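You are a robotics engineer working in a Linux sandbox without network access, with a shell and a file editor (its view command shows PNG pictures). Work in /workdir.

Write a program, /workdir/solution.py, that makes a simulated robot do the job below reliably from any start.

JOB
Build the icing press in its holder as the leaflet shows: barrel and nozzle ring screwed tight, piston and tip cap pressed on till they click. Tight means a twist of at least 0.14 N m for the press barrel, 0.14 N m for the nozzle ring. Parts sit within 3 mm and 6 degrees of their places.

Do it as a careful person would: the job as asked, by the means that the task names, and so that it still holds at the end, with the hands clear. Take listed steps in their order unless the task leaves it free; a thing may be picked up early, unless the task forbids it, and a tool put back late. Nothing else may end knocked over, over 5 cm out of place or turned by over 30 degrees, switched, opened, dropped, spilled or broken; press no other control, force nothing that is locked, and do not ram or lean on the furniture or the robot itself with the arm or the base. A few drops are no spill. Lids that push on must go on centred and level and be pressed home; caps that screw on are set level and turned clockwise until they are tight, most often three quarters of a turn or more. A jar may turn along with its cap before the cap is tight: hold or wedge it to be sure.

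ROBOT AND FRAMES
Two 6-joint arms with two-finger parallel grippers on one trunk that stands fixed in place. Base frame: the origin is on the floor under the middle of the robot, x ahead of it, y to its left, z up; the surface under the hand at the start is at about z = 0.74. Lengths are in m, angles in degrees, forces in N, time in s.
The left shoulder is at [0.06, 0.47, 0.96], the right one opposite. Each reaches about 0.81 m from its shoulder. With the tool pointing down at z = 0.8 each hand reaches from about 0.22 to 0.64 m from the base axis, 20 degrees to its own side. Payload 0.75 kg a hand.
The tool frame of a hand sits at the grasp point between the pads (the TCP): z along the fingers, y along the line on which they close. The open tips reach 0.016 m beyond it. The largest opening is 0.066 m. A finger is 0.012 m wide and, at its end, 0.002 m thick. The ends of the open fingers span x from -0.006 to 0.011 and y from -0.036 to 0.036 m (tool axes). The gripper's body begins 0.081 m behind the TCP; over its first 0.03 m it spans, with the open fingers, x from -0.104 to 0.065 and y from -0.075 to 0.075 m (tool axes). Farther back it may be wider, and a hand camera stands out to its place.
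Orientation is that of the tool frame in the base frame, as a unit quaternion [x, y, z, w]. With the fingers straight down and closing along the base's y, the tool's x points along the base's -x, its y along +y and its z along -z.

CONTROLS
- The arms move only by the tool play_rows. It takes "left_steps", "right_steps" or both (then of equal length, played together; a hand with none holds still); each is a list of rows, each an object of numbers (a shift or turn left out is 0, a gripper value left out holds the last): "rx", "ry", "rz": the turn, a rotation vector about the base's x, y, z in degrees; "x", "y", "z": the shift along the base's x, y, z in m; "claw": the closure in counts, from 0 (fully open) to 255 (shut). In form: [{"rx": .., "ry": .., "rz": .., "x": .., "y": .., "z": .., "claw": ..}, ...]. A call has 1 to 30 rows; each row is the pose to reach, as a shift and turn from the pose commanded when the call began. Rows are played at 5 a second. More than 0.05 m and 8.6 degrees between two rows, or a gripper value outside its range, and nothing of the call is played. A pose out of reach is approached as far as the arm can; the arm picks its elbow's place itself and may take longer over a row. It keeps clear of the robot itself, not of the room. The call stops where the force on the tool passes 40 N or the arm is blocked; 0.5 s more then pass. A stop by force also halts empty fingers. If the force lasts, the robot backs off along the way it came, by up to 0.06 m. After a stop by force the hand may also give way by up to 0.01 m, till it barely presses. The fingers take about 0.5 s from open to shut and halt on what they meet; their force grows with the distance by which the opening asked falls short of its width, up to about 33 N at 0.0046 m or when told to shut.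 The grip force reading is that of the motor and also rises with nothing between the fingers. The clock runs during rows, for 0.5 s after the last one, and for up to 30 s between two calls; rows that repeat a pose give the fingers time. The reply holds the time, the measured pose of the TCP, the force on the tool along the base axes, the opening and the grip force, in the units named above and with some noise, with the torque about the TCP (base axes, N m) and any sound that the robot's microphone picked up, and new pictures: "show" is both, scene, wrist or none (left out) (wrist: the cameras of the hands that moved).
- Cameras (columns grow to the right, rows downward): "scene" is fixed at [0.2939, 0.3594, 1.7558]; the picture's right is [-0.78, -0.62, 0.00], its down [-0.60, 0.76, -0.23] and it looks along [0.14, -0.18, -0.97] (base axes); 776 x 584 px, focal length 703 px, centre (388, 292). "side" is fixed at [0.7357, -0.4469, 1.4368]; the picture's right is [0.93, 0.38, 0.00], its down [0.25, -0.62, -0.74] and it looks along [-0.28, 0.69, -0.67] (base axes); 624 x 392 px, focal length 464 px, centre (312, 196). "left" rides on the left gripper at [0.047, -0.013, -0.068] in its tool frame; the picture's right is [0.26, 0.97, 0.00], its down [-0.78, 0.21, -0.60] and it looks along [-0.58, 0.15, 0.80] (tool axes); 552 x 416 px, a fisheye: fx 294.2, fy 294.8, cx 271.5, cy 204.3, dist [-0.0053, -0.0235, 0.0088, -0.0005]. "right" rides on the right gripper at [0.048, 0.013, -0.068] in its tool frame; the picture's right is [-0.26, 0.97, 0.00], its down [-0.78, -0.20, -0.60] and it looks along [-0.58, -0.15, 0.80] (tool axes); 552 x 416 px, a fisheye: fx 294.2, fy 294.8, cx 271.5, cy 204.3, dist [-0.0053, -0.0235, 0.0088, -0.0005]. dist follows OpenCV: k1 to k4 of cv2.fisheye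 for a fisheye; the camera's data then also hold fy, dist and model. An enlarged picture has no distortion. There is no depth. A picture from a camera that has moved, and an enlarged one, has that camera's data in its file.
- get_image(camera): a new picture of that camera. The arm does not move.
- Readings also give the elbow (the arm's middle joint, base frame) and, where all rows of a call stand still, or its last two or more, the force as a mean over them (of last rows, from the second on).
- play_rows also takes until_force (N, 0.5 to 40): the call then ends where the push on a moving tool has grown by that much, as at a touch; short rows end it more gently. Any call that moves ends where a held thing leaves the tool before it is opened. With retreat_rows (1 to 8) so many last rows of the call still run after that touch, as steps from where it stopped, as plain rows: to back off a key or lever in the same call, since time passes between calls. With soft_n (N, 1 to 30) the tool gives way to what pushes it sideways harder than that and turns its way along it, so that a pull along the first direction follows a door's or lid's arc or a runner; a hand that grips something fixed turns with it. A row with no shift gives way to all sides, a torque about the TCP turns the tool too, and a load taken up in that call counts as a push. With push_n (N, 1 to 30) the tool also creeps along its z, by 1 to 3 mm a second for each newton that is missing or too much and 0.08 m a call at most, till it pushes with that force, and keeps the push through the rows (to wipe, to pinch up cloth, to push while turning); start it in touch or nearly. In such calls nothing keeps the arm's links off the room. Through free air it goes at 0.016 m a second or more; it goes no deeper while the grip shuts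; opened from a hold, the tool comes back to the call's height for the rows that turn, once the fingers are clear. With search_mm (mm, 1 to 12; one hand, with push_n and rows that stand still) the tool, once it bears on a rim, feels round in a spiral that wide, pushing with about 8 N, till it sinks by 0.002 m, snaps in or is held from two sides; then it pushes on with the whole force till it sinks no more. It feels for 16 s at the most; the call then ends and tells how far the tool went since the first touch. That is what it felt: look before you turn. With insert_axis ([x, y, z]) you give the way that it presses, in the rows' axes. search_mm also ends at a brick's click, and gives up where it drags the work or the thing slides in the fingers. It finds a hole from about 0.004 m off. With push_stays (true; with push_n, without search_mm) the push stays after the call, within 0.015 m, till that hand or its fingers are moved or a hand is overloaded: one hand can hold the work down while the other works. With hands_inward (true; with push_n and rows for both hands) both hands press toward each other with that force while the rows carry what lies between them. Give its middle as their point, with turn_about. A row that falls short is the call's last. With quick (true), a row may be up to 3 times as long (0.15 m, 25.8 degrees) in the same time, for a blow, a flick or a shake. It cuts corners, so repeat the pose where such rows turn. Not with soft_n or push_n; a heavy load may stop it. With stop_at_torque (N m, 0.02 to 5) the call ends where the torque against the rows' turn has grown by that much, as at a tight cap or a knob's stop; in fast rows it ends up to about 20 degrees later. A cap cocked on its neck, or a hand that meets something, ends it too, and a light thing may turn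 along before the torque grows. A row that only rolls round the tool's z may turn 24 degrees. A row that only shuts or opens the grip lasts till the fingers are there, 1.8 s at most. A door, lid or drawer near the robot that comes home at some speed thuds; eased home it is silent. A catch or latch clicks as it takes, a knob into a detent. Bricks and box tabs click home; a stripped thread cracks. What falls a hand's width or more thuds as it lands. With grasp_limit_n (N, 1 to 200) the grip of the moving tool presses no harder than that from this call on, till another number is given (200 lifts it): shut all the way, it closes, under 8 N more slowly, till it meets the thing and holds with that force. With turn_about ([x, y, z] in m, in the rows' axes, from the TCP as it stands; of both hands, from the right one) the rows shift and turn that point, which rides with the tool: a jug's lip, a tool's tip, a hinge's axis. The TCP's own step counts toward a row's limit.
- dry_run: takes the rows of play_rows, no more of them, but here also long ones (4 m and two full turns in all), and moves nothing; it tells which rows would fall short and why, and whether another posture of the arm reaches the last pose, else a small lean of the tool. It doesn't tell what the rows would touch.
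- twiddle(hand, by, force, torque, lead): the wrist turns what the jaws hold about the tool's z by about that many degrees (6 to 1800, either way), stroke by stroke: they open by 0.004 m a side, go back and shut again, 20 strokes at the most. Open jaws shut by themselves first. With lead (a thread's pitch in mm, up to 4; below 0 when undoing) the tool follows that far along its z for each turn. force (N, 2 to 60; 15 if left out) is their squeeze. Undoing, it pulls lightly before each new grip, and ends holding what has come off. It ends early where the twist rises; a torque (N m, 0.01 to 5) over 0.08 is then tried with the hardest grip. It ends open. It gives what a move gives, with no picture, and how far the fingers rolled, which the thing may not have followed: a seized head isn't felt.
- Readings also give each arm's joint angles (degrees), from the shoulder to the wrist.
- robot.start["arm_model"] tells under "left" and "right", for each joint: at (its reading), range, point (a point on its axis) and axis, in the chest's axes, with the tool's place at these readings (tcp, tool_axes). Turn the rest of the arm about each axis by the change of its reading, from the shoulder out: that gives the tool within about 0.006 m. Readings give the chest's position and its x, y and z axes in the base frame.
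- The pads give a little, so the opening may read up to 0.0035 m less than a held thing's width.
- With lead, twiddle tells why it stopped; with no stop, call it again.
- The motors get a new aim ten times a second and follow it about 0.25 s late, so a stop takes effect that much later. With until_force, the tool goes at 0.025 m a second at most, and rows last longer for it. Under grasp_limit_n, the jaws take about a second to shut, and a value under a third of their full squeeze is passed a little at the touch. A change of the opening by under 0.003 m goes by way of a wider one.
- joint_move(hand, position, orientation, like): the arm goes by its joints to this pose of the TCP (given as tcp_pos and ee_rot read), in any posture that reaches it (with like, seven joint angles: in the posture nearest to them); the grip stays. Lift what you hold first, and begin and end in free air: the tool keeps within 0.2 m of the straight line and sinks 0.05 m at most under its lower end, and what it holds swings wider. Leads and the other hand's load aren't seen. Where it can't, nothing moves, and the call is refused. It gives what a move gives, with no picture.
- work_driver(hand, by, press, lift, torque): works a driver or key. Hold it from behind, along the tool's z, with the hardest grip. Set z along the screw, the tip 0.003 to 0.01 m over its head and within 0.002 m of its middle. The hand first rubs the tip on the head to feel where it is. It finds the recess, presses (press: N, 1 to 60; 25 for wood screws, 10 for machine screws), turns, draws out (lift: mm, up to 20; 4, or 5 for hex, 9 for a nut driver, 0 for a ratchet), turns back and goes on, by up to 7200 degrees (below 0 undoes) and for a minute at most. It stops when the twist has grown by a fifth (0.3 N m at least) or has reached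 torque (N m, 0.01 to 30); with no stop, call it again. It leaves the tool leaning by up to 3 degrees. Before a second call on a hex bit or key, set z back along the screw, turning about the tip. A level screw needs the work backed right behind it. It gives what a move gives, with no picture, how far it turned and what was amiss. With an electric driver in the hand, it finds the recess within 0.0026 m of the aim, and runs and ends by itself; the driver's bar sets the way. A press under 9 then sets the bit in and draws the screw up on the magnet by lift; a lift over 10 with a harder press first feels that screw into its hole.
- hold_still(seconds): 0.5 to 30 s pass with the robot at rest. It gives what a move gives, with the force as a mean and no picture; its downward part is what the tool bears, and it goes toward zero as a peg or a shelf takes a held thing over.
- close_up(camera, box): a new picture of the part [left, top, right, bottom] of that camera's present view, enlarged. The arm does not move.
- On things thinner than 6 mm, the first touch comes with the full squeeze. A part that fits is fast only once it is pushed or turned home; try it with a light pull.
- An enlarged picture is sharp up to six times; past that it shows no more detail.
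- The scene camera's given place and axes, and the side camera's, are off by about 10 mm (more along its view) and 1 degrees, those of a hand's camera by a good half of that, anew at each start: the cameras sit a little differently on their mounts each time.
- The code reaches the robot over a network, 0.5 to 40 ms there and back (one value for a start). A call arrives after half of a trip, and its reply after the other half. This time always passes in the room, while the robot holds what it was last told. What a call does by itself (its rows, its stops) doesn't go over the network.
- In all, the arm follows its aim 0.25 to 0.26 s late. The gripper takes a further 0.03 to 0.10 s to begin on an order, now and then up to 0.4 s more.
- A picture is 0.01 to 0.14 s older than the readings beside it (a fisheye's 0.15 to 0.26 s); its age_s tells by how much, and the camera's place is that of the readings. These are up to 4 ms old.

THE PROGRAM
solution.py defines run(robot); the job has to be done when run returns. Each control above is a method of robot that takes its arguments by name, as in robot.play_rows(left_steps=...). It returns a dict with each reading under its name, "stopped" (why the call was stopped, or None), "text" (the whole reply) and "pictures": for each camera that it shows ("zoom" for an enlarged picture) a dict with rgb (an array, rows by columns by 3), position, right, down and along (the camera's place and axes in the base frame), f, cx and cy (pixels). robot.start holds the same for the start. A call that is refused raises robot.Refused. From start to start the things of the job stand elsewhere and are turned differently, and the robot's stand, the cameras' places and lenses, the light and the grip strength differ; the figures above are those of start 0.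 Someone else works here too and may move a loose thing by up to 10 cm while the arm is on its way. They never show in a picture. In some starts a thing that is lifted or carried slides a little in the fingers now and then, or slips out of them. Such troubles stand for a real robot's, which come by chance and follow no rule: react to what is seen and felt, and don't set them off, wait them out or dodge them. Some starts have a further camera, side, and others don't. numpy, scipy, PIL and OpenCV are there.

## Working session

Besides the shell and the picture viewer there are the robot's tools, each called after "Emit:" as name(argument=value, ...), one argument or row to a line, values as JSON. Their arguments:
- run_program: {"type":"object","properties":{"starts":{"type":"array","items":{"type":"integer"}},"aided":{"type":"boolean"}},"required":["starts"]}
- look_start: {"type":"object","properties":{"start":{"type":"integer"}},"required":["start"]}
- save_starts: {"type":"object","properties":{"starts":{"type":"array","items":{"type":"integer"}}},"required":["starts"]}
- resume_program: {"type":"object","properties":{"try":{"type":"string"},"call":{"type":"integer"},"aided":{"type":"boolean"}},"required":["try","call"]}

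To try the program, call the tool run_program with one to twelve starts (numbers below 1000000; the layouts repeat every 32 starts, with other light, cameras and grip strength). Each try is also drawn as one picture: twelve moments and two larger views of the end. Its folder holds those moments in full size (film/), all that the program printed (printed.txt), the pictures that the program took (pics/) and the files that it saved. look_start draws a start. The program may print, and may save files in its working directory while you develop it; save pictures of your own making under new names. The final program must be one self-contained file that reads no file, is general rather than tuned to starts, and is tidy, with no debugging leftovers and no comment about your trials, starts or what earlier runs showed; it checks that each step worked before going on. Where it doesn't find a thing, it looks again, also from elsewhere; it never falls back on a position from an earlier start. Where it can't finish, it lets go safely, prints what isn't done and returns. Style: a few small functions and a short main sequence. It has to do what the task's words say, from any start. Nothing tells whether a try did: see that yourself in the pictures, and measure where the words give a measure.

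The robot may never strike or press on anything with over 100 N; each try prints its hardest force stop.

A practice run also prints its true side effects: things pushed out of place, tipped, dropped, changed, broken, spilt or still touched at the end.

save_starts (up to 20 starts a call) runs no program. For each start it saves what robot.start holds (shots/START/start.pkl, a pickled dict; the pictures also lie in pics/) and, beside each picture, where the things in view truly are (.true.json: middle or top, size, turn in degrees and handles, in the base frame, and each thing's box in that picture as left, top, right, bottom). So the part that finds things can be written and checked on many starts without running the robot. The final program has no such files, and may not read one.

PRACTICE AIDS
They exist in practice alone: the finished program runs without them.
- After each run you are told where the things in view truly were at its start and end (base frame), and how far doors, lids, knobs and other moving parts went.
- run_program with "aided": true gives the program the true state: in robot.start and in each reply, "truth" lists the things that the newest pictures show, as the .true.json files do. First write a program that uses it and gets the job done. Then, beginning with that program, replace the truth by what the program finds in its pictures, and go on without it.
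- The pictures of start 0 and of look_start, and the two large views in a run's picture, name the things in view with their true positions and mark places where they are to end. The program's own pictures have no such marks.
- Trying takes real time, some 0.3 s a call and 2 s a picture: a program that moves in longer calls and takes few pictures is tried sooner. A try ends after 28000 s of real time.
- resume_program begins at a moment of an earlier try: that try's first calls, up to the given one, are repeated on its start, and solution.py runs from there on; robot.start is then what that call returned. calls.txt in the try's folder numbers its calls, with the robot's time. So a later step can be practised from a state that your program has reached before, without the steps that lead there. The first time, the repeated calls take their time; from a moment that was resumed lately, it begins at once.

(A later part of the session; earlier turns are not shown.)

```bash
cd /workdir; cat src/f_*.py src/g_*.py
```

```text
# ---------------------------------------------------------------- choosing grasps and ways

TILTS = np.array([0, 12, 24, 34, 44, -12, -24, -34]) * DEG
TURNS = np.arange(24) * 15 * DEG
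PALM = np.array([[-30, -77, -111, 45, 77, -81], [35, -33, -111, 74, 33, -64], [-106, -50, -160, 0, 50, -95],
                 [-48, -48, -245, 48, 48, -111]]) * MM
FINGER = np.array([[-8, 0, -5, 14, 10, 16], [-17, 0, -28, 19, 20, -5], [-29, 0, -81, 33, 29, -28]]) * MM
FOREARM = np.array([[-50, -50, -50, 50, 50, 330]]) * MM
BASE_PLATE = np.array([(0.19, y, 0.8) for y in np.arange(-0.6, 0.6, 0.02)])
SPARE, RISE = 16 * MM, 55 * MM


def grasp(part, tilt, turn):
    """The tool's pose in the frame of the part that it holds."""
    nip = TIP + [3.6 * MM * np.clip(tilt / (25 * DEG), -1, 1), 0, 0]
    return pose((0, 0, part.grip + 1.5 * MM * abs(np.sin(tilt))), (0, 0, turn)) @ pitched(np.pi - tilt) @ pose(-nip)


def obstacles(bench, but):
    points = np.vstack([BASE_PLATE] + [shrunk(thing, 2, (1, 0.75, 0.5)) for thing in bench.known() if thing not in but]
                       + [shrunk(thing, 1, np.linspace(0.05, 1, 9)) for thing in bench.clutter if thing.home is not None])
    return points[np.unique(np.rint(points / (8 * MM)), axis=0, return_index=True)[1]]


def shrunk(thing, axis, shares):
    """Points all over a thing: its edges, scaled along one axis by each share."""
    points = np.vstack([solid.corner[::2] for solid in thing.solids])
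    return apply(thing.T, np.vstack([points * np.where(np.arange(3) == axis, share, 1) for share in shares]))


def gap(boxes, points):
    """The least distance between boxes (rows of two opposite corners) and points."""
    beyond = np.maximum(boxes[:, None, :3] - points, points - boxes[:, None, 3:])
    return (norm(beyond.clip(0), axis=-1) + beyond.max(-1).clip(None, 0)).min(initial=1)


def room(arm, q, width, points, load=()):
    """How far the arm, and the points of a load in its hand, stay from the points and from the table."""
    T, fore = arm.true_pose(q), links(arm.shoulder + arm.error[8:11], q + arm.error[:6])[1]
    near = apply(inv(T), points[norm(points - apply(T, (0, 0, -0.1)), axis=1) < 0.25])
    gaps = [gap(PALM, near), gap(FINGER, np.c_[near[:, 0], abs(near[:, 1]) - width / 2, near[:, 2]]) + 5 * MM,
            gap(FOREARM, apply(inv(fore), points[points[:, 2] > TABLE + 0.06])),
            np.minimum(PALM[:, :3] * T[2, :3], PALM[:, 3:] * T[2, :3]).sum(1).min() + T[2, 3] - TABLE + 5 * MM]
    if len(load):
        gaps += [gap(np.r_[load.min(0), load.max(0)][None], near), apply(T, load)[:, 2].min() - TABLE]
    return min(gaps)


def strain(arm, T, width, points, rise):
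    """What speaks against working with the tool at this pose and up to rise above it; over 100 rules it out."""
    low, high = arm.joints_for(T), arm.joints_for(up(rise) @ T)
    margin = min((np.minimum(low, high) - LOWEST).min(), (HIGHEST - np.maximum(low, high)).min()) / DEG
    if margin < 0 or abs(high - low).max() > 60 * DEG:
        return 1000 + norm(T[:3, 3] - HAND * T[:3, 2] - arm.shoulder) / MM - margin
    free = room(arm, low, width, points) / MM
    return (8 * np.exp(-margin / 5) + 12 * np.exp((20 * DEG - min(low[2], high[2], low[4])) / (12 * DEG))
            + 150 * np.exp(-max(free, -5) / 5) + 60 * (free < 5) + abs(low[3]) + 0.5 * abs(low[5]))


def strains(arm, part, where, points, rise):
    """Strain for each tilt and turn of the grasp on a part that stands at this pose."""
    width = min(part.width + SPARE, OPEN)
    return np.array([[strain(arm, where @ grasp(part, tilt, turn), width, points, rise) + 3 * abs(tilt) for turn in TURNS]
                     for tilt in TILTS])


def best_grasp(part, taking, leaving):
    """Strain, tilt and turn of the best grasp, from the strains at both ends of a carry."""
    leaving = np.minimum(leaving, np.roll(leaving, len(TURNS) // 2, 1)) if part.name == "head" else leaving.min(1, keepdims=True)
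    i, j = np.unravel_index((taking + leaving).argmin(), taking.shape)
    return (taking + leaving)[i, j], TILTS[i], TURNS[j]


def free_spots(points, thing):
    """A few places between the arms where there is room to put the thing down."""
    grid = np.array([(x, y, TABLE) for x in np.arange(0.25, 0.53, 0.02) for y in np.arange(-0.2, 0.21, 0.02)])
    free = norm(grid[:, None, :2] - points[:, :2], axis=-1).min(1) - max(solid.radius for solid in thing.solids)
    worth, spots = 2 * np.minimum(free, 0.06) - np.hypot(grid[:, 0] - 0.06, abs(grid[:, 1]) + 0.47), []
    for i in np.argsort(-worth):
        if free[i] > 0.015 and len(spots) < 6 and all(norm(grid[i] - spot) > 0.07 for spot in spots):
            spots.append(grid[i])
    return spots


def plan_carry(bench, thing, seat, rise):
    """Arm, grasp and goal of the next carry: the seat if one arm can do it all, else a spot for taking it anew."""
    part, points = PARTS[thing.name], obstacles(bench, [thing])
    taking = {arm: strains(arm, part, thing.T, points, RISE) for arm in bench.arms}
    leaving = {arm: strains(arm, part, seat, points, rise) for arm in bench.arms}
    plans = [(*best_grasp(part, taking[arm], leaving[arm]), arm, None) for arm in bench.arms]
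    first, second = (min(bench.arms, key=lambda arm: table[arm].min()) for table in (taking, leaving))
    if min(plan[0] for plan in plans) > 30:
        for spot in free_spots(points, thing):
            there = {arm: strains(arm, part, pose(spot), points, RISE) for arm in {first, second}}
            for k in range(len(TURNS) // 2 if thing.name == "head" else 1):
                cost, tilt, turn = best_grasp(part, taking[first], np.roll(there[first], -k, 1))
                cost += 15 + best_grasp(part, np.roll(there[second], -k, 1), leaving[second])[0]
                plans.append((cost, tilt, turn, first, pose(spot, (0, 0, TURNS[k]))))
    cost, tilt, turn, arm, spot = min(plans, key=lambda plan: plan[0])
    if cost > 200:
        raise Setback(f"no arm can bring the {thing.name} to its place")
    hold = grasp(part, tilt, turn)
    return arm, hold, None if spot is None else spot @ best_heading(bench, arm, thing, hold, spot, RISE)


def best_heading(bench, arm, thing, hold, goal, rise):
    """The turn about the upright at which the thing, so held, is best brought to the goal."""
    points, width = obstacles(bench, [thing]), min(PARTS[thing.name].width + SPARE, OPEN)
    return min(map(yawed, (0, np.pi) if thing.name == "head" else TURNS), key=lambda turn: strain(arm, goal @ turn @ hold, width, points, rise))


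def pinch(part, tilt, turn):
    """The tool's pose in the frame of a fallen part, which may be taken from any side."""
    return pose((0, 0, part.grip), (0, 0, turn)) @ pitched(np.pi - tilt) @ pose([0, 0, 4 * MM] - TIP)


def best_pinch(arm, part, where, tilt, turns, points):
    """Strain and turn of the best pinch with this tilt on a part that lies at this pose."""
    width, options = min(part.width + SPARE, OPEN), [(1000, 0)]
    for turn in turns:
        T = where @ pinch(part, tilt, turn)
        if T[2, 2] < -0.3 and abs(T[2, 1]) < 0.55 and apply(T, TIP)[2] - abs(T[2, :2]) @ (5 * MM, width / 2) > TABLE + MM:
            options.append((strain(arm, T, width, points, RISE) + 20 * abs(T[2, 1]) + 10 * T[2, 0] ** 2, turn))
    return min(options)


def turn_goals(bench, thing, points):
    """Poses at which a fallen part could be put down, a step nearer to upright or just handier, with the strain still to come."""
    part, goals = FALLEN[thing.name], []
    now = 1 + abs(np.cos(part.tilts[1:]) - thing.T[2, 2]).argmin()
    for spot, turn, stage in itertools.product(free_spots(points, thing), TURNS[::2], (now - 1, now)):
        goal, later = pose(spot) @ resting(thing, turn, part.tilts[stage]), 0
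        if stage:
            tilt = part.tilts[stage - 1:stage + 1].mean()
            later = min(best_pinch(arm, part, goal, sign * tilt, (0, np.pi), points)[0] for arm in bench.arms for sign in (1, -1))
        goals.append((45 * stage + later, goal))
    return sorted(goals, key=lambda goal: goal[0])


def plan_turn(bench, thing):
    """Arm, grasp and goal of the next carry of a fallen part. The fingers may close on it somewhat askew."""
    part, points, best, plan = FALLEN[thing.name], obstacles(bench, [thing]), 400, None
    goals, nip = turn_goals(bench, thing, points), apply(thing.T, (0, 0, part.grip))
    skews = sorted(range(-part.skew, part.skew + 1, 15), key=abs)
    for skew, arm, tilt in itertools.product(skews, bench.arms, np.arange(-180, 180, 4) * DEG):
        where = pose(nip, (0, 0, skew * DEG)) @ pose(-nip) @ thing.T
        taking, turn = best_pinch(arm, part, where, tilt, (0, np.pi) if thing.name == "head" else TURNS, points)
        for later, goal in goals:
            if abs(skew) + taking + later < best:
                leaving, spin = best_pinch(arm, part, goal, tilt, (0, np.pi), points)
                if abs(skew) + taking + leaving + later < best:
                    best, hold = abs(skew) + taking + leaving + later, inv(thing.T) @ where @ pinch(part, tilt, turn)
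                    plan = arm, hold, goal @ pinch(part, tilt, spin) @ squared(inv(hold), part.grip)
    if not plan:
        raise Setback(f"no arm can take the {thing.name} as it lies")
    return plan


def plan_strokes(bench, thing):
    """Arm, tilt, first heading and sweep of the clockwise strokes that turn a thing most easily."""
    part, points, plans = PARTS[thing.name], obstacles(bench, [thing]), []
    for arm in bench.arms:
        for tilt, row in zip(TILTS, strains(arm, part, pose(thing.place), points, RISE)):
            for first in np.flatnonzero(row < 60):
                costs = row[first - np.arange(len(row))]
                for count in range(2, np.r_[costs < 60, False].argmin()):
                    plans.append((np.mean(costs[:count + 1] ** 2) ** 0.5 + 100 / count + 15 * abs(tilt), arm, tilt, TURNS[first], TURNS[count]))
    if not plans:
        raise Setback(f"no arm can turn the {thing.name}")
    return min(plans, key=lambda plan: plan[0])[1:]


def travel(bench, arm, goal):
    """Takes the tool up, across and down to a pose, high enough to clear everything."""
    held, q = bench.held(arm), arm.joints_for(goal)
    if abs(q - q.clip(LOWEST, HIGHEST)).max() > 15 * DEG:
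        raise Setback(f"the {arm.side} arm cannot get there")
    points, load = obstacles(bench, held), apply(inv(arm.tool.T), corners(held[0])) if held else TIP[None]

    def above(T, height):
        return arm.joints_for(up(height - T[2, 3]) @ T).clip(LOWEST, HIGHEST)

    def merit(height):
        way = np.linspace(above(arm.tool.T, height), above(goal, height), 20)
        return min(0.035, *(room(arm, q, arm.width, points, load) for q in way)) - 0.02 * height

    lowest = max(arm.tool.place[2], goal[2, 3])
    height = max(np.arange(lowest, max(1.12, lowest + 0.01), 0.03), key=merit)
    arm.glide([above(arm.tool.T, z) for z in np.linspace(arm.tool.place[2], height, 4)[1:]]
              + [above(goal, z) for z in np.linspace(height, goal[2, 3], 4)])


def park(bench, arm, outward=15 * DEG):
    if norm(arm.tool.place - parked(arm, outward)[:3, 3]) > 0.06:
        travel(bench, arm, parked(arm, outward))


def stand_off(bench, arm, T, target):
    """This pose of the tool, drawn back and lifted over the parts if the camera would look past the target from there."""
    def aside(T):
        return unit(apply(inv(T @ arm.camera.local), target))[1] < -np.sin(27 * DEG)

    if aside(T):
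        lowest = min(apply(T, point)[2] for point in [TIP] + [thing.local[:3, 3] for thing in bench.held(arm)])
        T = up(max(TABLE + 0.125 - lowest, 0)) @ T
    back = pose(-0.01 * unit((T @ arm.camera.local)[:3, 2] * [1, 1, 0]))
    while aside(T) and strain(arm, back @ T, 0, BASE_PLATE, 0) < 100:
        T = back @ T
    return T


# ---------------------------------------------------------------- finding things

# In the order of searching: tint, fineness of the outline (mm), the turns to try (degrees), and the stretch of x to search.
SOUGHT = {"leaflet": ("white", 8, range(-40, 41, 4), (0.6, 1.0)), "biscuit tin": ("white", 6, [0], (0.3, 0.9)),
          "cake tin": ("dark", 5, [0], (0.3, 0.9)), "holder": ("grey", 3.5, range(0, 180, 6), None),
          "head": ("white", 3, range(0, 180, 8), None), "barrel": ("teal", 2, [0], None), "plunger": ("teal", 2, [0], None),
          "ring": ("white", 1.5, [0], None), "piston": ("white", 1.5, [0], None), "seal": ("red", 1.5, [0], None),
          "cap": ("yellow", 1.5, [0], None), "nozzle": ("grey", 1.5, [0], None)}
FAINT = {"cake tin": 0.34, "biscuit tin": 0.5, "plunger": 0.53}


def table_grid(step, xs=(0.2, 0.8), ys=(-0.45, 0.68)):
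    return np.array([(x, y, TABLE) for x in np.arange(xs[0] + step / 2, xs[1], step) for y in np.arange(ys[0] + step / 2, ys[1], step)])


def tints(view):
    """Where the picture has each of the things' colours, judged against the table's grey."""
    pixels, lab = view.project(table_grid(0.02, (0.28, 0.66), (-0.25, 0.55))), cv2.GaussianBlur(view.lab, (0, 0), 0.8)
    columns, rows = pixels[view.shows(pixels)].astype(int).T
    grey = np.median(lab[rows, columns], 0)
    light, red, yellow = np.moveaxis((lab - grey) / (grey[0] + 16), -1, 0)
    masks = {"white": (light > 0.45) & (yellow < 0.4), "dark": light < -0.15, "teal": red < -0.15, "red": red > 0.35,
             "yellow": yellow > 0.4, "grey": light < 0.3}
    return {tint: cv2.dilate(mask.astype(np.uint8), np.ones((7, 7))) for tint, mask in masks.items()}


def blot(mask, view, points, margin):
    """Clears from the mask what these points cover, and a margin (m) round it."""
    hull = cv2.convexHull(view.project(points).clip(-3000, 3000).astype(np.int32))
    cv2.fillConvexPoly(mask, hull, 0)
    cv2.polylines(mask, [hull], True, 0, 1 + int(2 * margin * view.scale(points).mean()))


def postures(thing):
    """The ways in which a thing may rest on the table: upright at first, any way once a part has gone astray."""
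    turns, tilts = SOUGHT[thing.name][2], FALLEN[thing.name].tilts[1:] if thing.name in FALLEN and thing.home is not None else ()
    return [resting(thing, turn * DEG, tilt) for tilt in (0, *tilts) for turn in (range(0, 360, 6) if np.sin(tilt) > 0.1 else turns)]


def candidates(view, thing, tint, free):
    """The poses on the table at which a thing's outline matches the picture best, where that is free and has its tint."""
    _, grain, _, xs = SOUGHT[thing.name]
    step = np.clip(3 * grain * MM * (view.camera.place[2] - TABLE) / HEIGHT[thing.name], 0.03, 0.15)
    places, ways = table_grid(step, xs, (-0.6, 0.85)) if xs else table_grid(step), postures(thing)
    near, cover, found = tint * free, 0.55, []
    if ways[-1][2, 2] < 0.5:
        near, cover = free * (cv2.distanceTransform(1 - near, cv2.DIST_L2, 3) < HEIGHT[thing.name] * view.scale(places).max()), 0.15
    for score, T in slide_body(view, thing, [pose(place) @ way for place in places for way in ways], 0.7 * step, grain * MM, near):
        if len(found) < 5 and score > 0.09 and all(norm(middle(thing, T) - middle(thing, other)) > 0.02 for other in found):
            around = np.ones_like(free)
            blot(around, view, corners(thing, T), 0)
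            found += [T] * (cv2.mean(tint * free, 1 - around)[0] > cover)
    return found


def confirm(bench, camera, view, thing, T):
    """Fits a thing to a closer picture of this place, in its other postures too unless it matches well. Over 1 means that it is there."""
    grain, riders = SOUGHT[thing.name][1], [other for other in bench.known() if other.rides_on(thing)]
    closer = view if thing in bench.clutter else bench.close_up(camera, view, corners(thing, T), 10 * MM)
    reaches = np.geomspace(4 * grain, grain if thing in bench.clutter else 2, 4)

    def match(guess):
        thing.put(guess)
        lean = 0.5 if thing.stands else 2
        fit([closer], [thing], {thing: doubt((4 * grain, 4 * grain, 12), (lean, lean, 5), guess)}, riders, reaches)
        return thing.seen, pose(view.on_level(view.project(thing.place), guess[2, 3]) - thing.place) @ thing.T

    results = [match(T)]
    if thing.seen < 0.75 and thing.name in FALLEN and thing.home is not None:
        guesses = [pose((*middle(thing, T)[:2], TABLE)) @ way for way in postures(thing)]
        results += [match(guess) for _, guess in slide_body(closer, thing, guesses, 12 * MM, grain * MM / 2)[:5]]
    thing.seen, T = max(results, key=lambda result: result[0] + 0.15 * (result is results[0]))
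    thing.put(upright(T) if T[2, 2] > 0.7 else T)
    return thing.seen / FAINT.get(thing.name, 0.6)


def spot(bench, camera, view, sought, rigour):
    """Finds what it can of the sought things in a camera's view, and gives the rest."""
    masks, free, missed = tints(view), np.ones(view.size[::-1], np.uint8), []
    for arm in bench.arms:
        if arm.side == camera:
            for piece in arm.hand:
                blot(free, view, corners(piece), MM)
        else:
            _, fore, tool = links(arm.shoulder, arm.q)
            for limb in itertools.pairwise([arm.shoulder - [0, 0, 0.2], arm.shoulder, fore[:3, 3], apply(fore, (0, 0, FORE)), tool[:3, 3]]):
                blot(free, view, np.array(limb), 0.04)
            blot(free, view, apply(tool, [TIP, *itertools.product((-0.1, 0.07), (-0.07, 0.07), (-0.08, -0.16))]), 0.01)
    for thing in bench.known() + bench.clutter:
        if thing.home is not None and not any(thing.rides_on(other) for other in sought):
            blot(free, view, corners(thing), 5 * MM)
    for thing in sorted(sought, key=lambda thing: list(SOUGHT).index(thing.name)):
        before = thing.T
        if (thing.home is not None and confirm(bench, camera, view, thing, before) > rigour
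                or any(confirm(bench, camera, view, thing, T) > rigour for T in candidates(view, thing, masks[SOUGHT[thing.name][0]], free))):
            thing.home = thing.T
            blot(free, view, np.vstack([corners(other) for other in [thing, *bench.known()] if other.rides_on(thing)]), 5 * MM)
        else:
            thing.put(before)
            missed.append(thing)
    return missed


def lookouts(bench, arm):
    """A few poses from which the hand's camera overlooks the table."""
    way = np.mean([thing.place for thing in bench.known() for _ in thing.solids], 0) - arm.shoulder
    bearing, distance = np.arctan2(way[1], way[0]), norm(way[:2])
    return [facing(arm, bearing + swing * DEG, np.clip(distance - short, 0.25, 0.5), height, turn * DEG, tilt * DEG)
            for swing, short, height, turn, tilt in ((0, 0.22, 1.02, 0, 0), (-14, 0.16, 0.98, 40, 0), (14, 0.2, 0.97, -45, 15))]


def search(bench, needed, sought, rigour):
    """Looks for the sought things from ever other places while a needed one is missing, and gives those not found.

    An arm that has not yet looked over the table does so too, and thereby learns its errors before it goes near anything.
    """
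    for camera, outward in itertools.product(bench.cameras, (15 * DEG, -60 * DEG)):
        if needed & set(sought):
            for arm in bench.arms:
                park(bench, arm, outward)
            sought = spot(bench, camera, bench.overview(camera), sought, rigour)
    for arm in bench.arms:
        park(bench, arm)
    for arm in bench.arms[::-1]:
        if bench.known() and (needed & set(sought) or not arm.error.any()):
            for lookout in lookouts(bench, arm):
                arm.glide([arm.joints_for(lookout)])
                sought = spot(bench, arm.side, bench.look(arm, bench.known()[0])[0], sought, rigour)
            park(bench, arm)
    return sought


def survey(bench, needed):
    """Finds everything that is loose on the table anew; for a needed thing, a fainter match has to do in the end."""
    sought = [thing for thing in bench.things.values() if not thing.parent] + [thing for thing in bench.clutter if thing.home is None]
    for rigour in (1, 0.75):
        sought = search(bench, set(needed), sought, rigour)
    if set(needed) & set(sought):
        raise Setback("not found: " + ", ".join(thing.name for thing in needed if thing in sought))
```

```bash
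cd /workdir; cat src/h_*.py; cat dev/hooks.py; cat mk sm lg; cat dev/ed.py
```

```text
# ---------------------------------------------------------------- handling

THREAD, PITCH = 6 * MM, 3 * MM
TIGHT, SNUG, PRESS = 0.36, 0.22, 15
NUDGES = round_axis(0.55 * MM * np.sqrt(np.arange(-1, 11).clip(0)), 0, 2.4 * np.arange(12))
WIGGLE = (0, -1, -2, -1, 0, 1, 2, 1)


def slide_to(arm, goal, step=8 * MM, within=1.2 * MM):
    """Takes the tool straight up or down to the pose, in short corrected steps."""
    height = arm.tool.place[2] - goal[2, 3]
    for rest in np.linspace(height, 0, 2 + int(abs(height) / step))[1:]:
        arm.settle(arm.leaned(up(rest) @ goal), within, 4)


def behold(bench, arm, thing, *bases):
    """Looks at a thing and at what it goes on, and a little round about if they are not just where they are believed to be."""
    if thing.parent is arm.tool and arm.width < 2 * MM:
        raise Setback(f"the {thing.name} has slipped out")
    views = bench.look(arm, thing, *bases)
    needed = [thing] + [bench.holder] * (bool(bases) and bench.holder.in_sight > 100)
    if any(body.seen < 0.55 for body in needed):
        for body in needed:
            if body.seen < 0.55 and not body.parent:
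                for _, T in slide_body(views[0], body, [body.T], 25 * MM, 1.5 * MM, None, arm.hand):
                    body.put(T)
        views = bench.look(arm, thing, *bases)
    if thing.name in ("head", "piston", "ring", "cap") and not thing.parent and reverse(views, thing, bench.known() + arm.hand):
        raise Setback(f"the {thing.name} lies the other way round")
    for body in needed:
        if body.seen < (0.45 if body.parent or body is bench.holder else 0.33):
            raise Setback(f"the {body.name} is not where it should be")


def headroom(bench, thing, T):
    """How far the fingertips have to rise from this pose of the tool to be over the thing and all that stands with it."""
    there = [other for other in bench.things.values() if norm((other.place - thing.place)[:2]) < 15 * MM]
    return max(corners(other)[:, 2].max() for other in there) - apply(T, TIP)[2] + 5 * MM * abs(T[2, 0])


def reach_round(bench, arm, thing, hold):
    """Brings the open fingers down round a thing; hold gives the tool's pose from where the thing is seen."""
    for other in bench.arms:
        if other is not arm:
            park(bench, other)
    arm.point, over = TIP, headroom(bench, thing, hold())
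    arm.open(handle(thing).width + SPARE)
    travel(bench, arm, stand_off(bench, arm, up(over + 45 * MM) @ hold(), thing.place))
    behold(bench, arm, thing)
    travel(bench, arm, up(over + 18 * MM) @ hold())
    arm.settle(up(over + 15 * MM) @ hold(), 2 * MM)
    behold(bench, arm, thing)
    slide_to(arm, up(2 * MM) @ hold())


def grip(arm, thing, goal, force):
    arm.settle(goal, 0.7 * MM)
    arm.rest(255, rows=3, grasp_limit_n=force)
    if arm.width < 2 * MM or thing.stands and not -4.5 * MM < arm.width - handle(thing).width < 3 * MM:
        raise Setback(f"the fingers have not got the {thing.name}")


def take(bench, arm, thing, hold):
    """Picks a thing up."""
    reach_round(bench, arm, thing, lambda: thing.T @ hold)
    grip(arm, thing, thing.T @ hold, 20)
    thing.home = thing.home if thing.parent else thing.T
    bench.pick(arm, thing)
    slide_to(arm, up(30 * MM) @ arm.tool.T, 16 * MM, 3 * MM)
    if thing.stands:
        behold(bench, arm, thing)


def lower(arm, goal, part, rest, force):
    """Lets the held part down in line with the tool's goal. Where it catches above rest, it is wiggled under a growing push."""
    centre, push, phase = apply(goal, arm.point), 0.0, 0
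    height = -arm.miss(goal)[0][2]
    while push < (force if height > rest or force > PRESS else 1) and height > -6 * MM and phase < 60 and not arm.clicked:
        wiggle = (1.5 if part.name == "head" and height < 28 * MM else 12) * DEG
        turned = up(height) @ pose(centre, (0, 0, wiggle * WIGGLE[phase % len(WIGGLE)])) @ pose(-centre) @ goal
        arm.bear(turned if arm.reaches(turned) else goal, (2 if push > 0.4 else 3) * MM, push)
        before, height = height, -arm.miss(goal)[0][2]
        if before - height > 0.7 * MM:
            push /= 2
        else:
            push, phase = 0.5 + 1.125 * push, phase + (height > rest)


def bring(bench, arm, thing, seat, entry):
    """Carries the held thing over the seat, lines it up just above where it enters, and lets it down, anew if it catches."""
    heading = best_heading(bench, arm, thing, inv(thing.local), upright(seat.T), max(entry + 25 * MM, RISE))
    fastening, arm.clicked = PARTS[thing.name].fastening, False
    rest, force = {None: (1.6 * MM, 7), "screw": (THREAD + 1.8 * MM, 7), "press": (3 * MM, PRESS + 3)}[fastening]

    def goal(height):
        arm.point = thing.local[:3, 3]
        return arm.leaned(up(height) @ upright(seat.T) @ heading @ inv(thing.local))

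    travel(bench, arm, stand_off(bench, arm, goal(entry + 25 * MM), seat.place))
    behold(bench, arm, thing, seat.parent)
    travel(bench, arm, goal(entry + 14 * MM))
    for count, nudge in enumerate(NUDGES):
        arm.settle(goal(entry + 6 * MM), 1.5 * MM)
        behold(bench, arm, thing, seat.parent)
        arm.settle(pose(nudge) @ goal(entry + 2 * MM))
        lower(arm, pose(nudge) @ goal(0), PARTS[thing.name], rest, force + count / 2)
        arm.relax()
        if not arm.clicked:
            behold(bench, arm, thing)
        entry = max(thing.place[2] - seat.place[2], 0)
        if arm.clicked if fastening == "press" else entry < rest + 0.25 * MM * count:
            return
    raise Setback(f"the {thing.name} does not go home")


def let_go(bench, arm, thing):
    arm.point = TIP
    arm.open(arm.width + SPARE)
    slide_to(arm, up(headroom(bench, thing, arm.tool.T) + 15 * MM) @ arm.tool.T, within=2 * MM)
    behold(bench, arm, thing)


def sits(thing, above=1.8 * MM, askew=5 * DEG):
    """Whether a part was last seen on its seat, no more than so far above it and askew."""
    part = PARTS[thing.name]
    return bool(thing.parent and thing.parent.name == part.base and norm(thing.local[:2, 3]) < 5 * MM
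                and -3 * MM < thing.local[2, 3] - part.seat < above and thing.T[2, 2] > np.cos(askew))


def fetch(bench, part):
    """Brings a part onto its seat, by way of the table if need be."""
    thing, base = bench.things[part.name], bench.things[part.base]
    seat = Frame(up(part.seat), base)
    built = [other for other in bench.known() if other.parent and other is not thing]
    entry = max([5 * MM] + [other.place[2] + HEIGHT[other.name] - seat.place[2] for other in built])
    for _ in range(6):
        arm, hold, place = plan_carry(bench, thing, upright(seat.T), max(entry + 25 * MM, RISE)) if thing.stands else plan_turn(bench, thing)
        take(bench, arm, thing, hold)
        if place is None:
            bring(bench, arm, thing, seat, entry)
            bench.release(thing, base)
            if part.fastening == "press":
                bench.tick_off(thing)
            return let_go(bench, arm, thing)
        put_down(bench, arm, thing, place)


def put_down(bench, arm, thing, place):
    arm.point, arm.clicked = TIP, False
    travel(bench, arm, up(25 * MM) @ place @ inv(thing.local))
    bench.look(arm, thing)
    slide_to(arm, up(8 * MM) @ place @ inv(thing.local), within=2 * MM)
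    lower(arm, place @ inv(thing.local), PARTS[thing.name], 1.5 * MM, 3)
    arm.relax()
    bench.release(thing, None)
    thing.home = thing.T
    let_go(bench, arm, thing)


def stroke(arm, start, axis, sweep):
    """Turns the tool clockwise from its start round an upright axis, bearing lightly on the work. Tells whether that is tight."""
    turn, snug, tight = 0.0, 0, 0
    arm.point = apply(inv(start), (*axis[:2], apply(start, TIP)[2]))
    while turn < sweep:
        turn = min(turn + (1 if tight else 12 if turn and arm.twisting() < 0.15 else 3.5) * DEG, sweep)
        goal = pose(axis, (0, 0, -turn)) @ pose(-axis) @ start
        goal[2, 3] = arm.tool.place[2] - 0.3 * MM
        arm.glide([arm.joints_for(goal)], arm.push_for([0, 0, -4]))
        shift, lean = arm.miss(goal)
        arm.correct(shift * [1, 1, 0], lean * [1, 1, 0])
        snug, tight = (snug + 1) * (arm.twisting() > SNUG), (tight + 1) * (arm.twisting() > TIGHT)
        if tight > 1 or snug > 11 or arm.twisting() > 1.5 * TIGHT:
            return True
    return False


def screw(bench, part):
    """Turns a part that sits on its thread, stroke by stroke, till it is down and tight."""
    thing, tight = bench.things[part.name], 0
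    arm, tilt, first, sweep = plan_strokes(bench, thing)

    def axis():
        return thing.place + (bench.holder.place - thing.place) * [0.5, 0.5, 0]

    def hold(turn=first):
        return pose(axis()) @ grasp(part, tilt, turn)

    reach_round(bench, arm, thing, hold)
    for _ in range(2 + int(1000 * DEG / sweep)):
        grip(arm, thing, hold(), 30)
        tight = min(tight + 1, 3) * stroke(arm, hold(), axis(), sweep)
        arm.relax()
        arm.open(part.width + SPARE)
        thing.local[2, 3] = max(thing.local[2, 3] - PITCH * sweep / (2 * np.pi), part.seat)
        behold(bench, arm, thing)
        if tight and sits(thing, (0.8 + 0.5 * tight) * MM):
            bench.tick_off(thing)
            return let_go(bench, arm, thing)
        back = (twist(hold() @ inv(arm.tool.T))[5] + 5 * DEG) % (2 * np.pi)
        for turn in np.linspace(first - back, first, 2 + int(back * (0.5 + 10 * abs(tilt))))[1:]:
            arm.settle(hold(turn), 2 * MM, 2)
    raise Setback(f"the {part.name} does not get tight")


def withdraw(bench, arm):
    """Puts back what the hand still holds, and takes it clear of the work."""
    arm.relax()
    for thing in bench.held(arm):
        if arm.width > 2 * MM:
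            with contextlib.suppress(Setback):
                put_down(bench, arm, thing, thing.home)
        thing.put(thing.home)
    arm.open(arm.width + SPARE)
    park(bench, arm)
    arm.reset_aim(arm.joints_for(parked(arm)))


def attempt(bench, part):
    thing = bench.things[part.name]
    missed = [other for other in bench.known() if not other.parent and other.in_sight > 60 and other.seen < 0.2]
    if missed:
        survey(bench, missed)
    leeway = (THREAD + 5 * MM, 15 * DEG) if part.fastening == "screw" else ()
    if part.fastening == "press" or not sits(thing, *leeway):
        fetch(bench, part)
    if part.fastening == "screw" and sits(thing, *leeway):
        screw(bench, part)
    elif not part.fastening and sits(thing):
        bench.tick_off(thing)


def mount(bench, part):
    """Does one step of the leaflet, starting it afresh after a setback."""
    thing = bench.things[part.name]
    for _ in range(10):
        try:
            attempt(bench, part)
        except Setback as setback:
            print(f"{setback}; trying again")
            for arm in bench.arms:
                withdraw(bench, arm)
            if thing.parent and thing.seen < 0.45 and thing not in bench.done:
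                thing.put(thing.home)
            survey(bench, [thing, bench.holder])
        if thing in bench.done:
            return
    raise Setback(f"the {part.name} could not be fitted")


def get_ready(bench):
    for arm in bench.arms:
        arm.reset_aim(arm.joints_for(parked(arm)))
        arm.rest()
        find_mount(bench, arm)
    survey(bench, bench.things.values())


def run(robot):
    bench, to_do = Bench(robot), list(PARTS)
    try:
        get_ready(bench)
        while to_do:
            mount(bench, PARTS[to_do[0]])
            print(f"{to_do.pop(0)}: fitted")
    except (Setback, robot.Refused) as trouble:
        print(f"{trouble}; not done: {', '.join(to_do)}")
    for arm in bench.arms:
        with contextlib.suppress(Setback, robot.Refused):
            withdraw(bench, arm)

# ---- development hooks
import time as _t, pickle as _pk, os as _os
_LOG=open('log.txt','w',buffering=1); _T0=_t.time(); _S=dict(n=0,calls=0,truth={},t=0)
np.set_printoptions(formatter={'float':lambda x:f'{x:.1f}'},linewidth=250)
NAMES={'press leaflet':'leaflet','press holder':'holder','plunger':'plunger','winged press head':'head','piston':'piston','piston seal':'seal','press barrel':'barrel','star nozzle':'nozzle','nozzle ring':'ring','tip cap':'cap'}
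def log(*a): print(f"[{_S['calls']} {_S['t']:.0f}s r{_t.time()-_T0:.0f}]",*a,file=_LOG)
def mmdeg(T): return twist(T)/np.r_[[MM]*3,[DEG]*3]
def lean(T): return np.r_[T[:3,3]/MM,T[:2,2]/DEG]
def draw(view,bodies,others=(),size=460):
    tr=[Trace(view,b,[*bodies,*others]) for b in bodies]; tr=[t.measure(1.2*MM) for t in tr if len(t.points)>3]
    k=size/view.size.max()
    im=cv2.warpAffine(view.rgb,np.array([[k,0,0],[0,k,0]]),(size,size),flags=cv2.INTER_CUBIC)
    for t in tr:
        g,b=t.misfit(.2*MM)
        for u,ok in zip(t.pixels,b>.5): cv2.circle(im,tuple(np.rint(u*k*16).astype(int).tolist()),14,(0,255,0) if ok else (255,0,255),-1,cv2.LINE_AA,4)
    return im
class Spy:
    def __init__(s,r): s._r=r; s.start=r.start; s.Refused=r.Refused; s.note(r.start)
    def note(s,o):
        for t in o.get('truth') or []: _S['truth'][NAMES.get(t['name'],t['name'])]=t
        _S['t']=o.get('time_s',_S['t'])
        x={k:v for k,v in o.items() if not k.startswith(('left','right','chest')) and k not in('text','time_s','truth','pictures','arm_model') and v}
        if x: log('REPLY',x)
    def __getattr__(s,n):
        def f(**k):
            o=getattr(s._r,n)(**k); _S['calls']+=1; s.note(o); return o
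        return f
def _wrap(owner,name,after):
    g=owner if isinstance(owner,dict) else None
    if g is not None and name not in g: return
    f=g[name] if g is not None else getattr(owner,name)
    def w(*a,**k):
        r=f(*a,**k); after(r,*a,**k); return r
    if g is not None: g[name]=w
    else: setattr(owner,name,w)
def _tr(th):
    t=_S['truth'].get(th.name);h=_S['truth'].get('holder')
    return f" TRUE {(np.array(t['centre'][:2])-h['centre'][:2])/MM} z{(t['foot_top_z'][0]-TABLE)/MM:.0f} tilt{t['tilt']}" if t and h else ''
def _look(views,b,arm,*targets,**k):
    _S['n']+=1; o=pose(-b.holder.place)
    log(f"look{_S['n']}",arm.side[0],f'w{arm.width/MM:.1f}',' | '.join(f"{t.name} {t.seen:.2f}/{t.in_sight} {lean(o@t.T)}"+('' if t.stands else f' t{tilt_of(t.T):.0f}')+(f" inhand {lean(t.local)}" if t.parent is arm.tool else '')+_tr(t) for t in targets),' '.join(f'{t.name[:3]}{t.seen:.1f}' for t in b.things.values() if t.in_sight>25 and (t.seen<.5 or t is b.holder and len(targets)>1)))
    if views:
        _os.makedirs('dbg',exist_ok=True)
        cv2.imwrite(f"dbg/{_S['n']}.jpg",np.hstack([draw(v,[*b.things.values(),*arm.fingers],arm.hand) for v in views])[...,::-1])
_wrap(Bench,'look',_look)
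G=globals()
_wrap(G,'calibrate',lambda r,b,a:log('calib',a.side,a.error[:6]/DEG,a.error[6:8],a.error[8:14]/MM,a.error[14:]/DEG))
_wrap(G,'find_mount',lambda r,b,a:log('mount',a.side,mmdeg(a.camera.local),[float(round(f.seen,2)) for f in a.fingers]))
_wrap(G,'plan_carry',lambda r,b,t,*a:log('PLAN',t.name,r[0].side,f'tilt {np.degrees(np.arcsin(-r[1][2,0])):.0f}',r[0].joints_for(t.T@r[1])/DEG,None if r[2] is None else mmdeg(r[2])))
def tilt_of(T): return np.degrees(np.arccos(np.clip(T[2,2],-1,1)))
_wrap(G,'plan_turn',lambda r,b,t:log('TURN',t.name,r[0].side,f'{tilt_of(t.T):.0f}->{tilt_of(r[2]):.0f}',*[f"w{np.degrees(np.arcsin(-T[2,:2]))} q{r[0].joints_for(T)/DEG}" for T in (t.T@r[1],r[2]@r[1])],r[2][:2,3]/MM))
_wrap(G,'lower',lambda r,a,g,*x,**k:log(f'lowered',r,-a.miss(g)[0]/MM,a.force))
_wrap(G,'stroke',lambda r,a,*x,**k:log(f'stroke',r,f'{a.twisting():.2f}',a.force))
_wrap(G,'plan_strokes',lambda r,b,t:log('STROKES',t.name,r[0].side,np.array(r[1:])/DEG))
def _frames(b): return {**b.things,**{c.name:c for c in b.clutter},**b.cameras,**{a.side:a.tool for a in b.arms},**{a.side+'cam':a.camera for a in b.arms}}
def checkpoint(b,tag):
    fr=_frames(b);nm={id(f):n for n,f in fr.items()}
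    st=dict(fr={n:(f.local,nm.get(id(f.parent)),f.home) for n,f in fr.items()},done=[t.name for t in b.done],truth=_S['truth'],calls=_S['calls'],
            arms=[{k:v for k,v in vars(a).items() if isinstance(v,(np.ndarray,float))} for a in b.arms])
    _pk.dump(st,open(f"ck/{_S['calls']}.pkl",'wb'))
    if tag: log('CHECKPOINT',tag)
_os.makedirs('ck',exist_ok=True)
_wrap(Bench,'__init__',lambda r,b,robot:_pk.dump({**robot.start,'pictures':{n:{k:v for k,v in p.items() if k!='rgb'} for n,p in robot.start['pictures'].items()}},open('ck/start.pkl','wb')))
def restore(robot,path):
    st=_pk.load(open(path,'rb'));sp=Spy(robot);real=sp.start;own=path.split('/ck/')[0]+'/ck/start.pkl';sp.start=_pk.load(open(own if _os.path.exists(own) else f"/workdir/shots/{int(path.split('_start')[1].split('/')[0])%32}/start.pkl",'rb'));b=Bench(sp);fr=_frames(b)
    for n,(T,p,*h) in st['fr'].items(): fr[n].local,fr[n].parent,fr[n].home=T,fr.get(p),(h or [T])[0]
    b.done=[b.things[n] for n in st.get('done',[n for n in PARTS if b.things[n].rides_on(b.holder)])]
    _S['truth']=st['truth'];_S['calls']=st['calls'];r=sp.hold_still(seconds=.5)
    for a,v in zip(b.arms,st['arms']): vars(a).update(v);a.read(r);a.meant=a.q if a.meant is None else a.meant
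    return b
_wrap(G,'mount',lambda r,b,p:checkpoint(b,p.name))
_wrap(Bench,'look',lambda r,b,*a,**k:checkpoint(b,None))
_wrap(G,'confirm',lambda r,b,c,v,t,T:log('confirm',c,t.name,r>1,f'{t.seen:.2f}/{t.in_sight}',t.place[:2]/MM,(_S['truth'].get(t.name) or {}).get('centre')))
_wrap(G,'survey',lambda r,b,n:[log('calib',a.side,a.error[:6]/DEG,a.error[6:8],a.error[8:14]/MM,a.error[14:]/DEG) for a in b.arms])
_wrap(Setback,'__init__',lambda r,s,m:log('SETBACK',m))
_PL=open('plays.txt','w',buffering=1)
_wrap(Arm,'play',lambda r,a,*x,**k:print(_S['calls'],int(a.side=='right'),*np.r_[a.aim/DEG,a.q/DEG,a.force,a.torque,a.width/MM,0,a.tool.place/MM,a.twisting()].round(3),file=_PL))
import traceback as _tb
_run=run
def run(robot):
    try: _run(Spy(robot))
    except Exception: log('CRASH',_tb.format_exc(limit=-4))
    log('END')
def carry_on(robot,path,first=None):
    try:
        b=restore(robot,'/workdir/runs/'+path);names=list(PARTS)
        if first: first(b)
        for n in names[len(b.done):]: mount(b,PARTS[n])
        for a in b.arms: withdraw(b,a)
    except Exception: log('CRASH',_tb.format_exc(limit=-4))
    log('END')
#!/bin/bash
# mk [extra files]: concatenates src + dev hooks + extras into solution.py
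cd /workdir; cat src/*.py dev/hooks.py "$@" > solution.py; python -m py_compile solution.py
#!/bin/bash
# sm RUN: one-paragraph summary of each try
for d in /workdir/runs/$1*; do echo "== $(basename $d) $(grep -E 'CHECKPOINT|SETBACK|CRASH|Error|Refused|END|heard|stopped' $d/log.txt | sed -E "s/^\[([0-9]+) [0-9]+s r[0-9]+\] /\1:/; s/CHECKPOINT //; s/REPLY //; s/'heard': //; s/[{}']//g" | cut -c1-110 | head -${2:-24} | tr '\n' ' ') lowers=$(grep -c lowered $d/log.txt)"; done
#!/bin/bash
# lg RUN [from] [count]: compact log
sed 's/inhand/ih/; s/ [0-9]*s r[0-9]*\]/]/; s/TRUE/T/g; s/\.0\b//g; s/look/L/' /workdir/runs/$1*/log.txt | awk -v f=${2:-0} '{n=substr($1,2)+0} n>=f || $1 !~ /^\[/' | head -${3:-60} | cut -c1-${W:-210}
import re
def sub(path,a,b):
    import glob
    path=glob.glob(f'/workdir/src/{path}*.py')[0] if len(path)==1 else path
    s=open(path).read(); assert a in s,(path,a); open(path,'w').write(s.replace(a,b))
def redef(path,name,new):
    """replaces a def (top level or method) by new text; empty text deletes it"""
    import glob
    path=glob.glob(f'/workdir/src/{path}*.py')[0] if len(path)==1 else path
    L=open(path).read().split('\n'); i=[k for k,l in enumerate(L) if re.match(rf' *(def|class) {name}[(:]',l)]; assert len(i)==1,(name,i); i=i[0]
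    ind=len(L[i])-len(L[i].lstrip()); j=i+1
    while j<len(L) and (not L[j].strip() or len(L[j])-len(L[j].lstrip())>ind): j+=1
    e=j
    while not L[e-1].strip(): e-=1
    L[i:(e if new else j)]=new.strip('\n').split('\n') if new else []
    open(path,'w').write('\n'.join(L))
```

```bash
cd /workdir; cat dev/t2.py; cat dev/ll.py; cat dev/rp.py; cat dev/s6.py; cat dev/s5.py; cat dev/x9.py; df -h /workdir | tail -1
```

```text
# margins of the end-for-end test on logged looks
import os;os.environ['OMP_NUM_THREADS']=os.environ['OPENBLAS_NUM_THREADS']='1'
from ll import *
import re,collections,multiprocessing as mp
cv2.setNumThreads(1)
C=[]
for d in sorted(glob.glob('/workdir/runs/03[13]_*')):
    for l in open(d+'/log.txt'):
        m=re.search(r'\[(\d+) .*?look(\d+) . w\S+ (head|piston|ring|cap) (\S+)/\d+ \[(.*?)\]( t\d+)? TRUE.*? z(\S+) tilt(\d+)',l)
        if m and abs(int(m[7]))<3 and float(m[4])>.3: C.append((os.path.basename(d),int(m[1]),m[3],int(m[8]),m[2]))
def one(c):
    b,a,V=load_look(c[0],c[1]);t=b.things[c[2]];O=[o for o in b.known()+a.hand if o is not t];r=[]
    for T in (t.T,t.T@up(HEIGHT[t.name])@pitched(np.pi)):
        f=Frame(T,None,t.solids);fit(V,[f],{f:doubt(2,2)},O,(5,3,1.2));r.append((T[2,2]*np.cos(c[3]*DEG),f.seen,(f.seen-.5)*f.in_sight))
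    r.sort();return c,r[1][1],r[1][2]-r[0][2]
S=collections.defaultdict(list)
for c,s,g in mp.Pool(2).map(one,C): S[c[2],c[3]].append((g,s,f"{c[0][-2:]}:{c[4]}"))
for k,v in sorted(S.items()): v.sort();print(k,len(v),f'seen {np.median([x[1] for x in v]):.2f} gain median {v[len(v)//2][0]:.0f} lowest',[(round(x[0]),x[2]) for x in v[:4]])
from dbg import *
exec(load());exec(DRAW)
import os
def load_pic(f):
    d=json.load(open(f));d['rgb']=np.ascontiguousarray(cv2.imread(f[:-5]+'.png')[...,::-1]);return d
def load_look(run,call,side=None):
    own=f'/workdir/runs/{run}/ck/start.pkl'
    class R: start=pickle.load(open(own if os.path.exists(own) else f"/workdir/shots/{int(run.split('_start')[1])%32}/start.pkl",'rb'))
    b=Bench(R);st=pickle.load(open(f'/workdir/runs/{run}/ck/{call}.pkl','rb'))
    fr={**b.things,**{c.name:c for c in b.clutter},**b.cameras,**{a.side:a.tool for a in b.arms},**{a.side+'cam':a.camera for a in b.arms}}
    for n,(T,p,h) in st['fr'].items():
        if n in fr: fr[n].local,fr[n].parent,fr[n].home=T,fr.get(p),h
    b.done=st.get('done',[])
    for a,v in zip(b.arms,st['arms']):
        vars(a).update(v)
        for f,s in zip(a.fingers,(1,-1)): f.local=pose((0,s*a.width/2,0))
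    files=sorted([x for x in glob.glob(f'/workdir/runs/{run}/pics/*.json') if 'true' not in x],key=lambda x:int(os.path.basename(x).split('_')[0]))
    calls=[int(l.split()[0]) for l in open(f'/workdir/runs/{run}/calls.txt') if 'get_image' in l or 'close_up' in l]
    at=dict(zip(calls[::-1],files[::-1]));pics=[];k=call
    while True:
        if k not in at: return b,None,[]
        f=[at[k]];pics.insert(0,load_pic(f[0]));k-=1
        if 'zoom' not in f[0]: break
    arm=b.arms['right' in f[0]]
    return b,arm,[View(p,arm.camera) for p in pics]
# rp.py RUNPREFIX [every] [start:look ...]: replays logged looks with the present code
import os;os.environ['OMP_NUM_THREADS']=os.environ['OPENBLAS_NUM_THREADS']='1'
import ll;from ll import *
import re,collections,multiprocessing as mp
cv2.setNumThreads(1);np.set_printoptions(precision=1,suppress=True,linewidth=200)
def cases(prefix):
    out=[]
    for d in sorted(glob.glob(f'/workdir/runs/{prefix}*')):
        prev=None
        for l in open(d+'/log.txt'):
            m0=re.search(r'\[(\d+) .*?look(\d+) ',l)
            if not m0: continue
            m=re.search(r'look\d+ . w\S+ (\w+) (\S+)/(\d+) \[(.*?)\]( inhand \[.*?\])? TRUE \[(.*?)\] z(\S+) tilt(\d+)(?: \| (\w+))?',l)
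            if m and prev and m[1]!='holder' and int(m[8])<40: out.append((os.path.basename(d),int(m0[2]),prev,int(m0[1]),m[1],m[9],np.array(m[6].split()+[m[7],m[8]],float)))
            prev=int(m0[1])
    return out
def replay(c,show=False):
    run,n,prev,call,name,base,t=c
    b,a,V=load_look(run,call);p,pa,_=load_look(run,prev);th=b.things[name]
    st=pickle.load(open(f'/workdir/runs/{run}/ck/{call}.pkl','rb'));b.done=[b.things[k] for k in st['done']]
    q=p.arms[a.side=='right'];a.error,a.error_doubt=q.error,q.error_doubt+np.diag(a.DRIFT**2)*min(2*norm(q.q-a.q),2);a.tool.put(a.true_pose(a.q));kw={}
    for k,x in b.things.items():
        y=p.things[k];same=(x.parent and x.parent.name)==(y.parent and y.parent.name)
        if same and (x.parent or norm(x.place-y.place)<.015): x.local=y.local
        elif x.parent is a.tool: x.local=x.local@pose(np.random.RandomState(n).randn(3)*.7*MM);hasattr(b,'pick') and b.pick(a,x)
        elif not same: x.put(y.T,x.parent);b.release(x,x.parent)
    a.rest=lambda:0;b.picture=lambda *x:V[0];V[-1].along=V[0].along;it=itertools.cycle(V[1:]);b.close_up=lambda *x:next(it);t0=time.process_time()
    b.look(a,th,*([b.things[base]] if base else []),**kw)
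    e=(th.place-b.holder.place)/MM
    r=[th.seen,norm(e[:2]-t[:2]),e[2]-t[2],np.arccos(min(th.T[2,2],1))/DEG-t[3],time.process_time()-t0]
    k='hand' if th.parent is a.tool else 'seat' if th.parent else 'table'
    return (draw(V[1],b.known(),a.hand,size=460,gain=1.4),r) if show else (c,k,r)
if __name__=='__main__':
    C=cases(sys.argv[1]);key=lambda c:f"{c[0].split('start')[1]}:{c[1]}"
    if sys.argv[2]=='show':
        o=[replay(c,True) for c in C if key(c) in sys.argv[3:]];mont([x[0] for x in o],'view/a.png',4);print(*[np.array(x[1]).round(2).tolist() for x in o],sep='\n');sys.exit()
    ev=int(sys.argv[2]);C=[c for i,c in enumerate(C) if ev and i%ev==0 or key(c) in sys.argv[3:] or c[4] in sys.argv[3:]]
    R=mp.Pool(2).map(replay,C);S=collections.defaultdict(list);bad=[]
    for c,k,r in R:
        near=np.hypot(*c[6][:2])<20;S[k].append(r)
        if key(c) in sys.argv[3:] or r[0]<.55 or abs(r[2])>2.3 or abs(r[3])>3.5 or near and r[1]>3.5: bad.append(f"{key(c)} {c[4]} {k} {r[0]:.2f} {np.array(r[1:4])}")
    for k,v in S.items(): v=abs(np.array(v));print(k,len(v),f'seen {np.quantile(v[:,0],.1):.2f}/{np.median(v[:,0]):.2f} err',np.minimum(v[:,1:],8).mean(0).round(2).tolist())
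    print(len(bad),*bad,sep='; ')
from dbg import *
exec(load());exec(DRAW)
ims=[]
def mkview(d,cam):
    v=View.__new__(View);vars(v).update(d);v.camera=cam;v.lab=cv2.cvtColor(v.rgb.astype(np.float32)/255,cv2.COLOR_RGB2Lab);return v
for s,ck in ((4,349),(6,341),(7,343),(11,334),(12,352),(15,326)):
    class R: start=pickle.load(open(f"/workdir/shots/{s}/start.pkl",'rb'))
    b=Bench(R);st=pickle.load(open(f'/workdir/runs/030_start{s}/ck/{ck}.pkl','rb'));d=pickle.load(open(f'/workdir/runs/030_start{s}/drops.pkl','rb'))
    fr={**b.things,**{c.name:c for c in b.clutter},**b.cameras}
    for n,(T,p,h) in st['fr'].items():
        if n in fr: fr[n].local,fr[n].home=(h if h is not None else T),h
    for a,v in zip(b.arms,st['arms']): vars(a).update(v)
    cam=b.cameras['scene'];wide=mkview(d['wide'],cam);Z=[mkview(z,cam) for z,t,p in d['parts'].values()]
    def close_up(name,view,points,margin):
        c=[z for z in Z if z.shows(z.project(points)).all()]
        return max(c,key=lambda z:z.focal[0]) if c else view
    b.close_up=close_up;t0=time.time();sought=[b.things[n] for n in PARTS]
    missed=spot(b,'scene',wide,sought,1);h=np.array(st['truth']['holder']['centre']);out=[]
    for th in sought:
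        t=d['parts'][th.name][1];e=norm((middle(th,th.T)-b.holder.place-t['centre']+h)[:2])/MM;tl=np.degrees(np.arccos(th.T[2,2].clip(-1,1)))
        out.append(f"{th.name} {'MISS' if th in missed else ''}{th.seen:.2f} e{e:.0f} {tl:.0f}/{t['tilt']}")
        if t['tilt']>10: ims.append(draw(close_up(0,wide,corners(th),0),[th],crop=[th],size=250))
    print(s,f'{time.time()-t0:.0f}s',*out,sep=' | ',flush=True)
mont(ims,'view/a.png',5)
from dbg import *
exec(load());exec(DRAW)
class R: pass
ims=[];_c=confirm
def confirm(b,c,v,t,T):
    r=_c(b,c,v,t,T)
    if t.name!='leaflet':
        o.append(f"{t.name[0]}{t.seen:.2f}({t.place[0]*100:.0f},{t.place[1]*100:.0f})")
        if t.name[0]=='c' and s in (1,2,13,20) and sum(x[0]=='c' for x in o)==1: ims.append(draw(v,[t],crop=[t],size=400,gain=2.2))
    return r
for s in map(int,sys.argv[1:]):
    d=pickle.load(open(f'shots/{s}/start.pkl','rb'));p=d['pictures']['scene'];v=View(p,Frame(camera_pose(p)));R.start=d;b=Bench(R);o=[]
    spot(b,'scene',v,b.clutter);print(s,*o)
mont(ims[:4],'view/a.png',4)
def run(robot):
  try:
    b=Bench(Spy(robot));get_ready(b);rs=np.random.RandomState(int(b.holder.place[0]*1e6))
    for n in rs.choice(['plunger','barrel','nozzle','ring','cap','piston','head'],4,False,[.14,.14,.15,.18,.18,.16,.05]):
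      t=b.things[n]
      try:
        pts=obstacles(b,[t]);c,a,i=min(((s.min(),a,s.argmin()) for a in b.arms for s in [strains(a,PARTS[n],t.T,pts,.06)+40*(TILTS[:,None]>-.4)]),key=lambda x:x[0])
        take(b,a,t,grasp(PARTS[n],TILTS[i//24],TURNS[i%24]));sp=free_spots(pts,t);sp=sp[rs.randint(len(sp))]
        O=[(strain(a,T,.05,pts,.02)-min(tilt_of(T@t.local),115),k,T) for k,T in enumerate(pose(sp+[0,0,.085],(0,0,y))@pitched(np.pi-w*DEG)@pose(-TIP) for y in TURNS for w in (-60,-50,60,70,80))]
        travel(b,a,min(O,key=lambda o:o[0])[2]);a.open(OPEN);t.put(t.home);park(b,a);b.robot.get_image(camera='scene');x=_S['truth'][n]
        log('CHECKPOINT DROP',n,f"tilt{x['tilt']}");checkpoint(b,None)
      except Setback: t.put(t.home);a.open(OPEN);park(b,a)
      try:
        survey(b,[t])
        for _ in range(7):
            try:
                if not t.stands: a,h,p=plan_turn(b,t);take(b,a,t,h);put_down(b,a,t,p)
                else:
                    a,h,p=plan_carry(b,t,up(.1)@b.holder.T,RISE);reach_round(b,a,t,lambda:t.T@h);let_go(b,a,t);log('CHECKPOINT RIGHTED',t.name,_S['truth'][t.name]['tilt']);break
            except Setback:
                for a in b.arms: withdraw(b,a)
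                survey(b,[t])
      except Setback: log('CHECKPOINT GAVEUP',n)
  except Exception: log('CRASH',_tb.format_exc(limit=-3))
  log('END')
/dev/vda        252G  6.2G   75G   8% /
```

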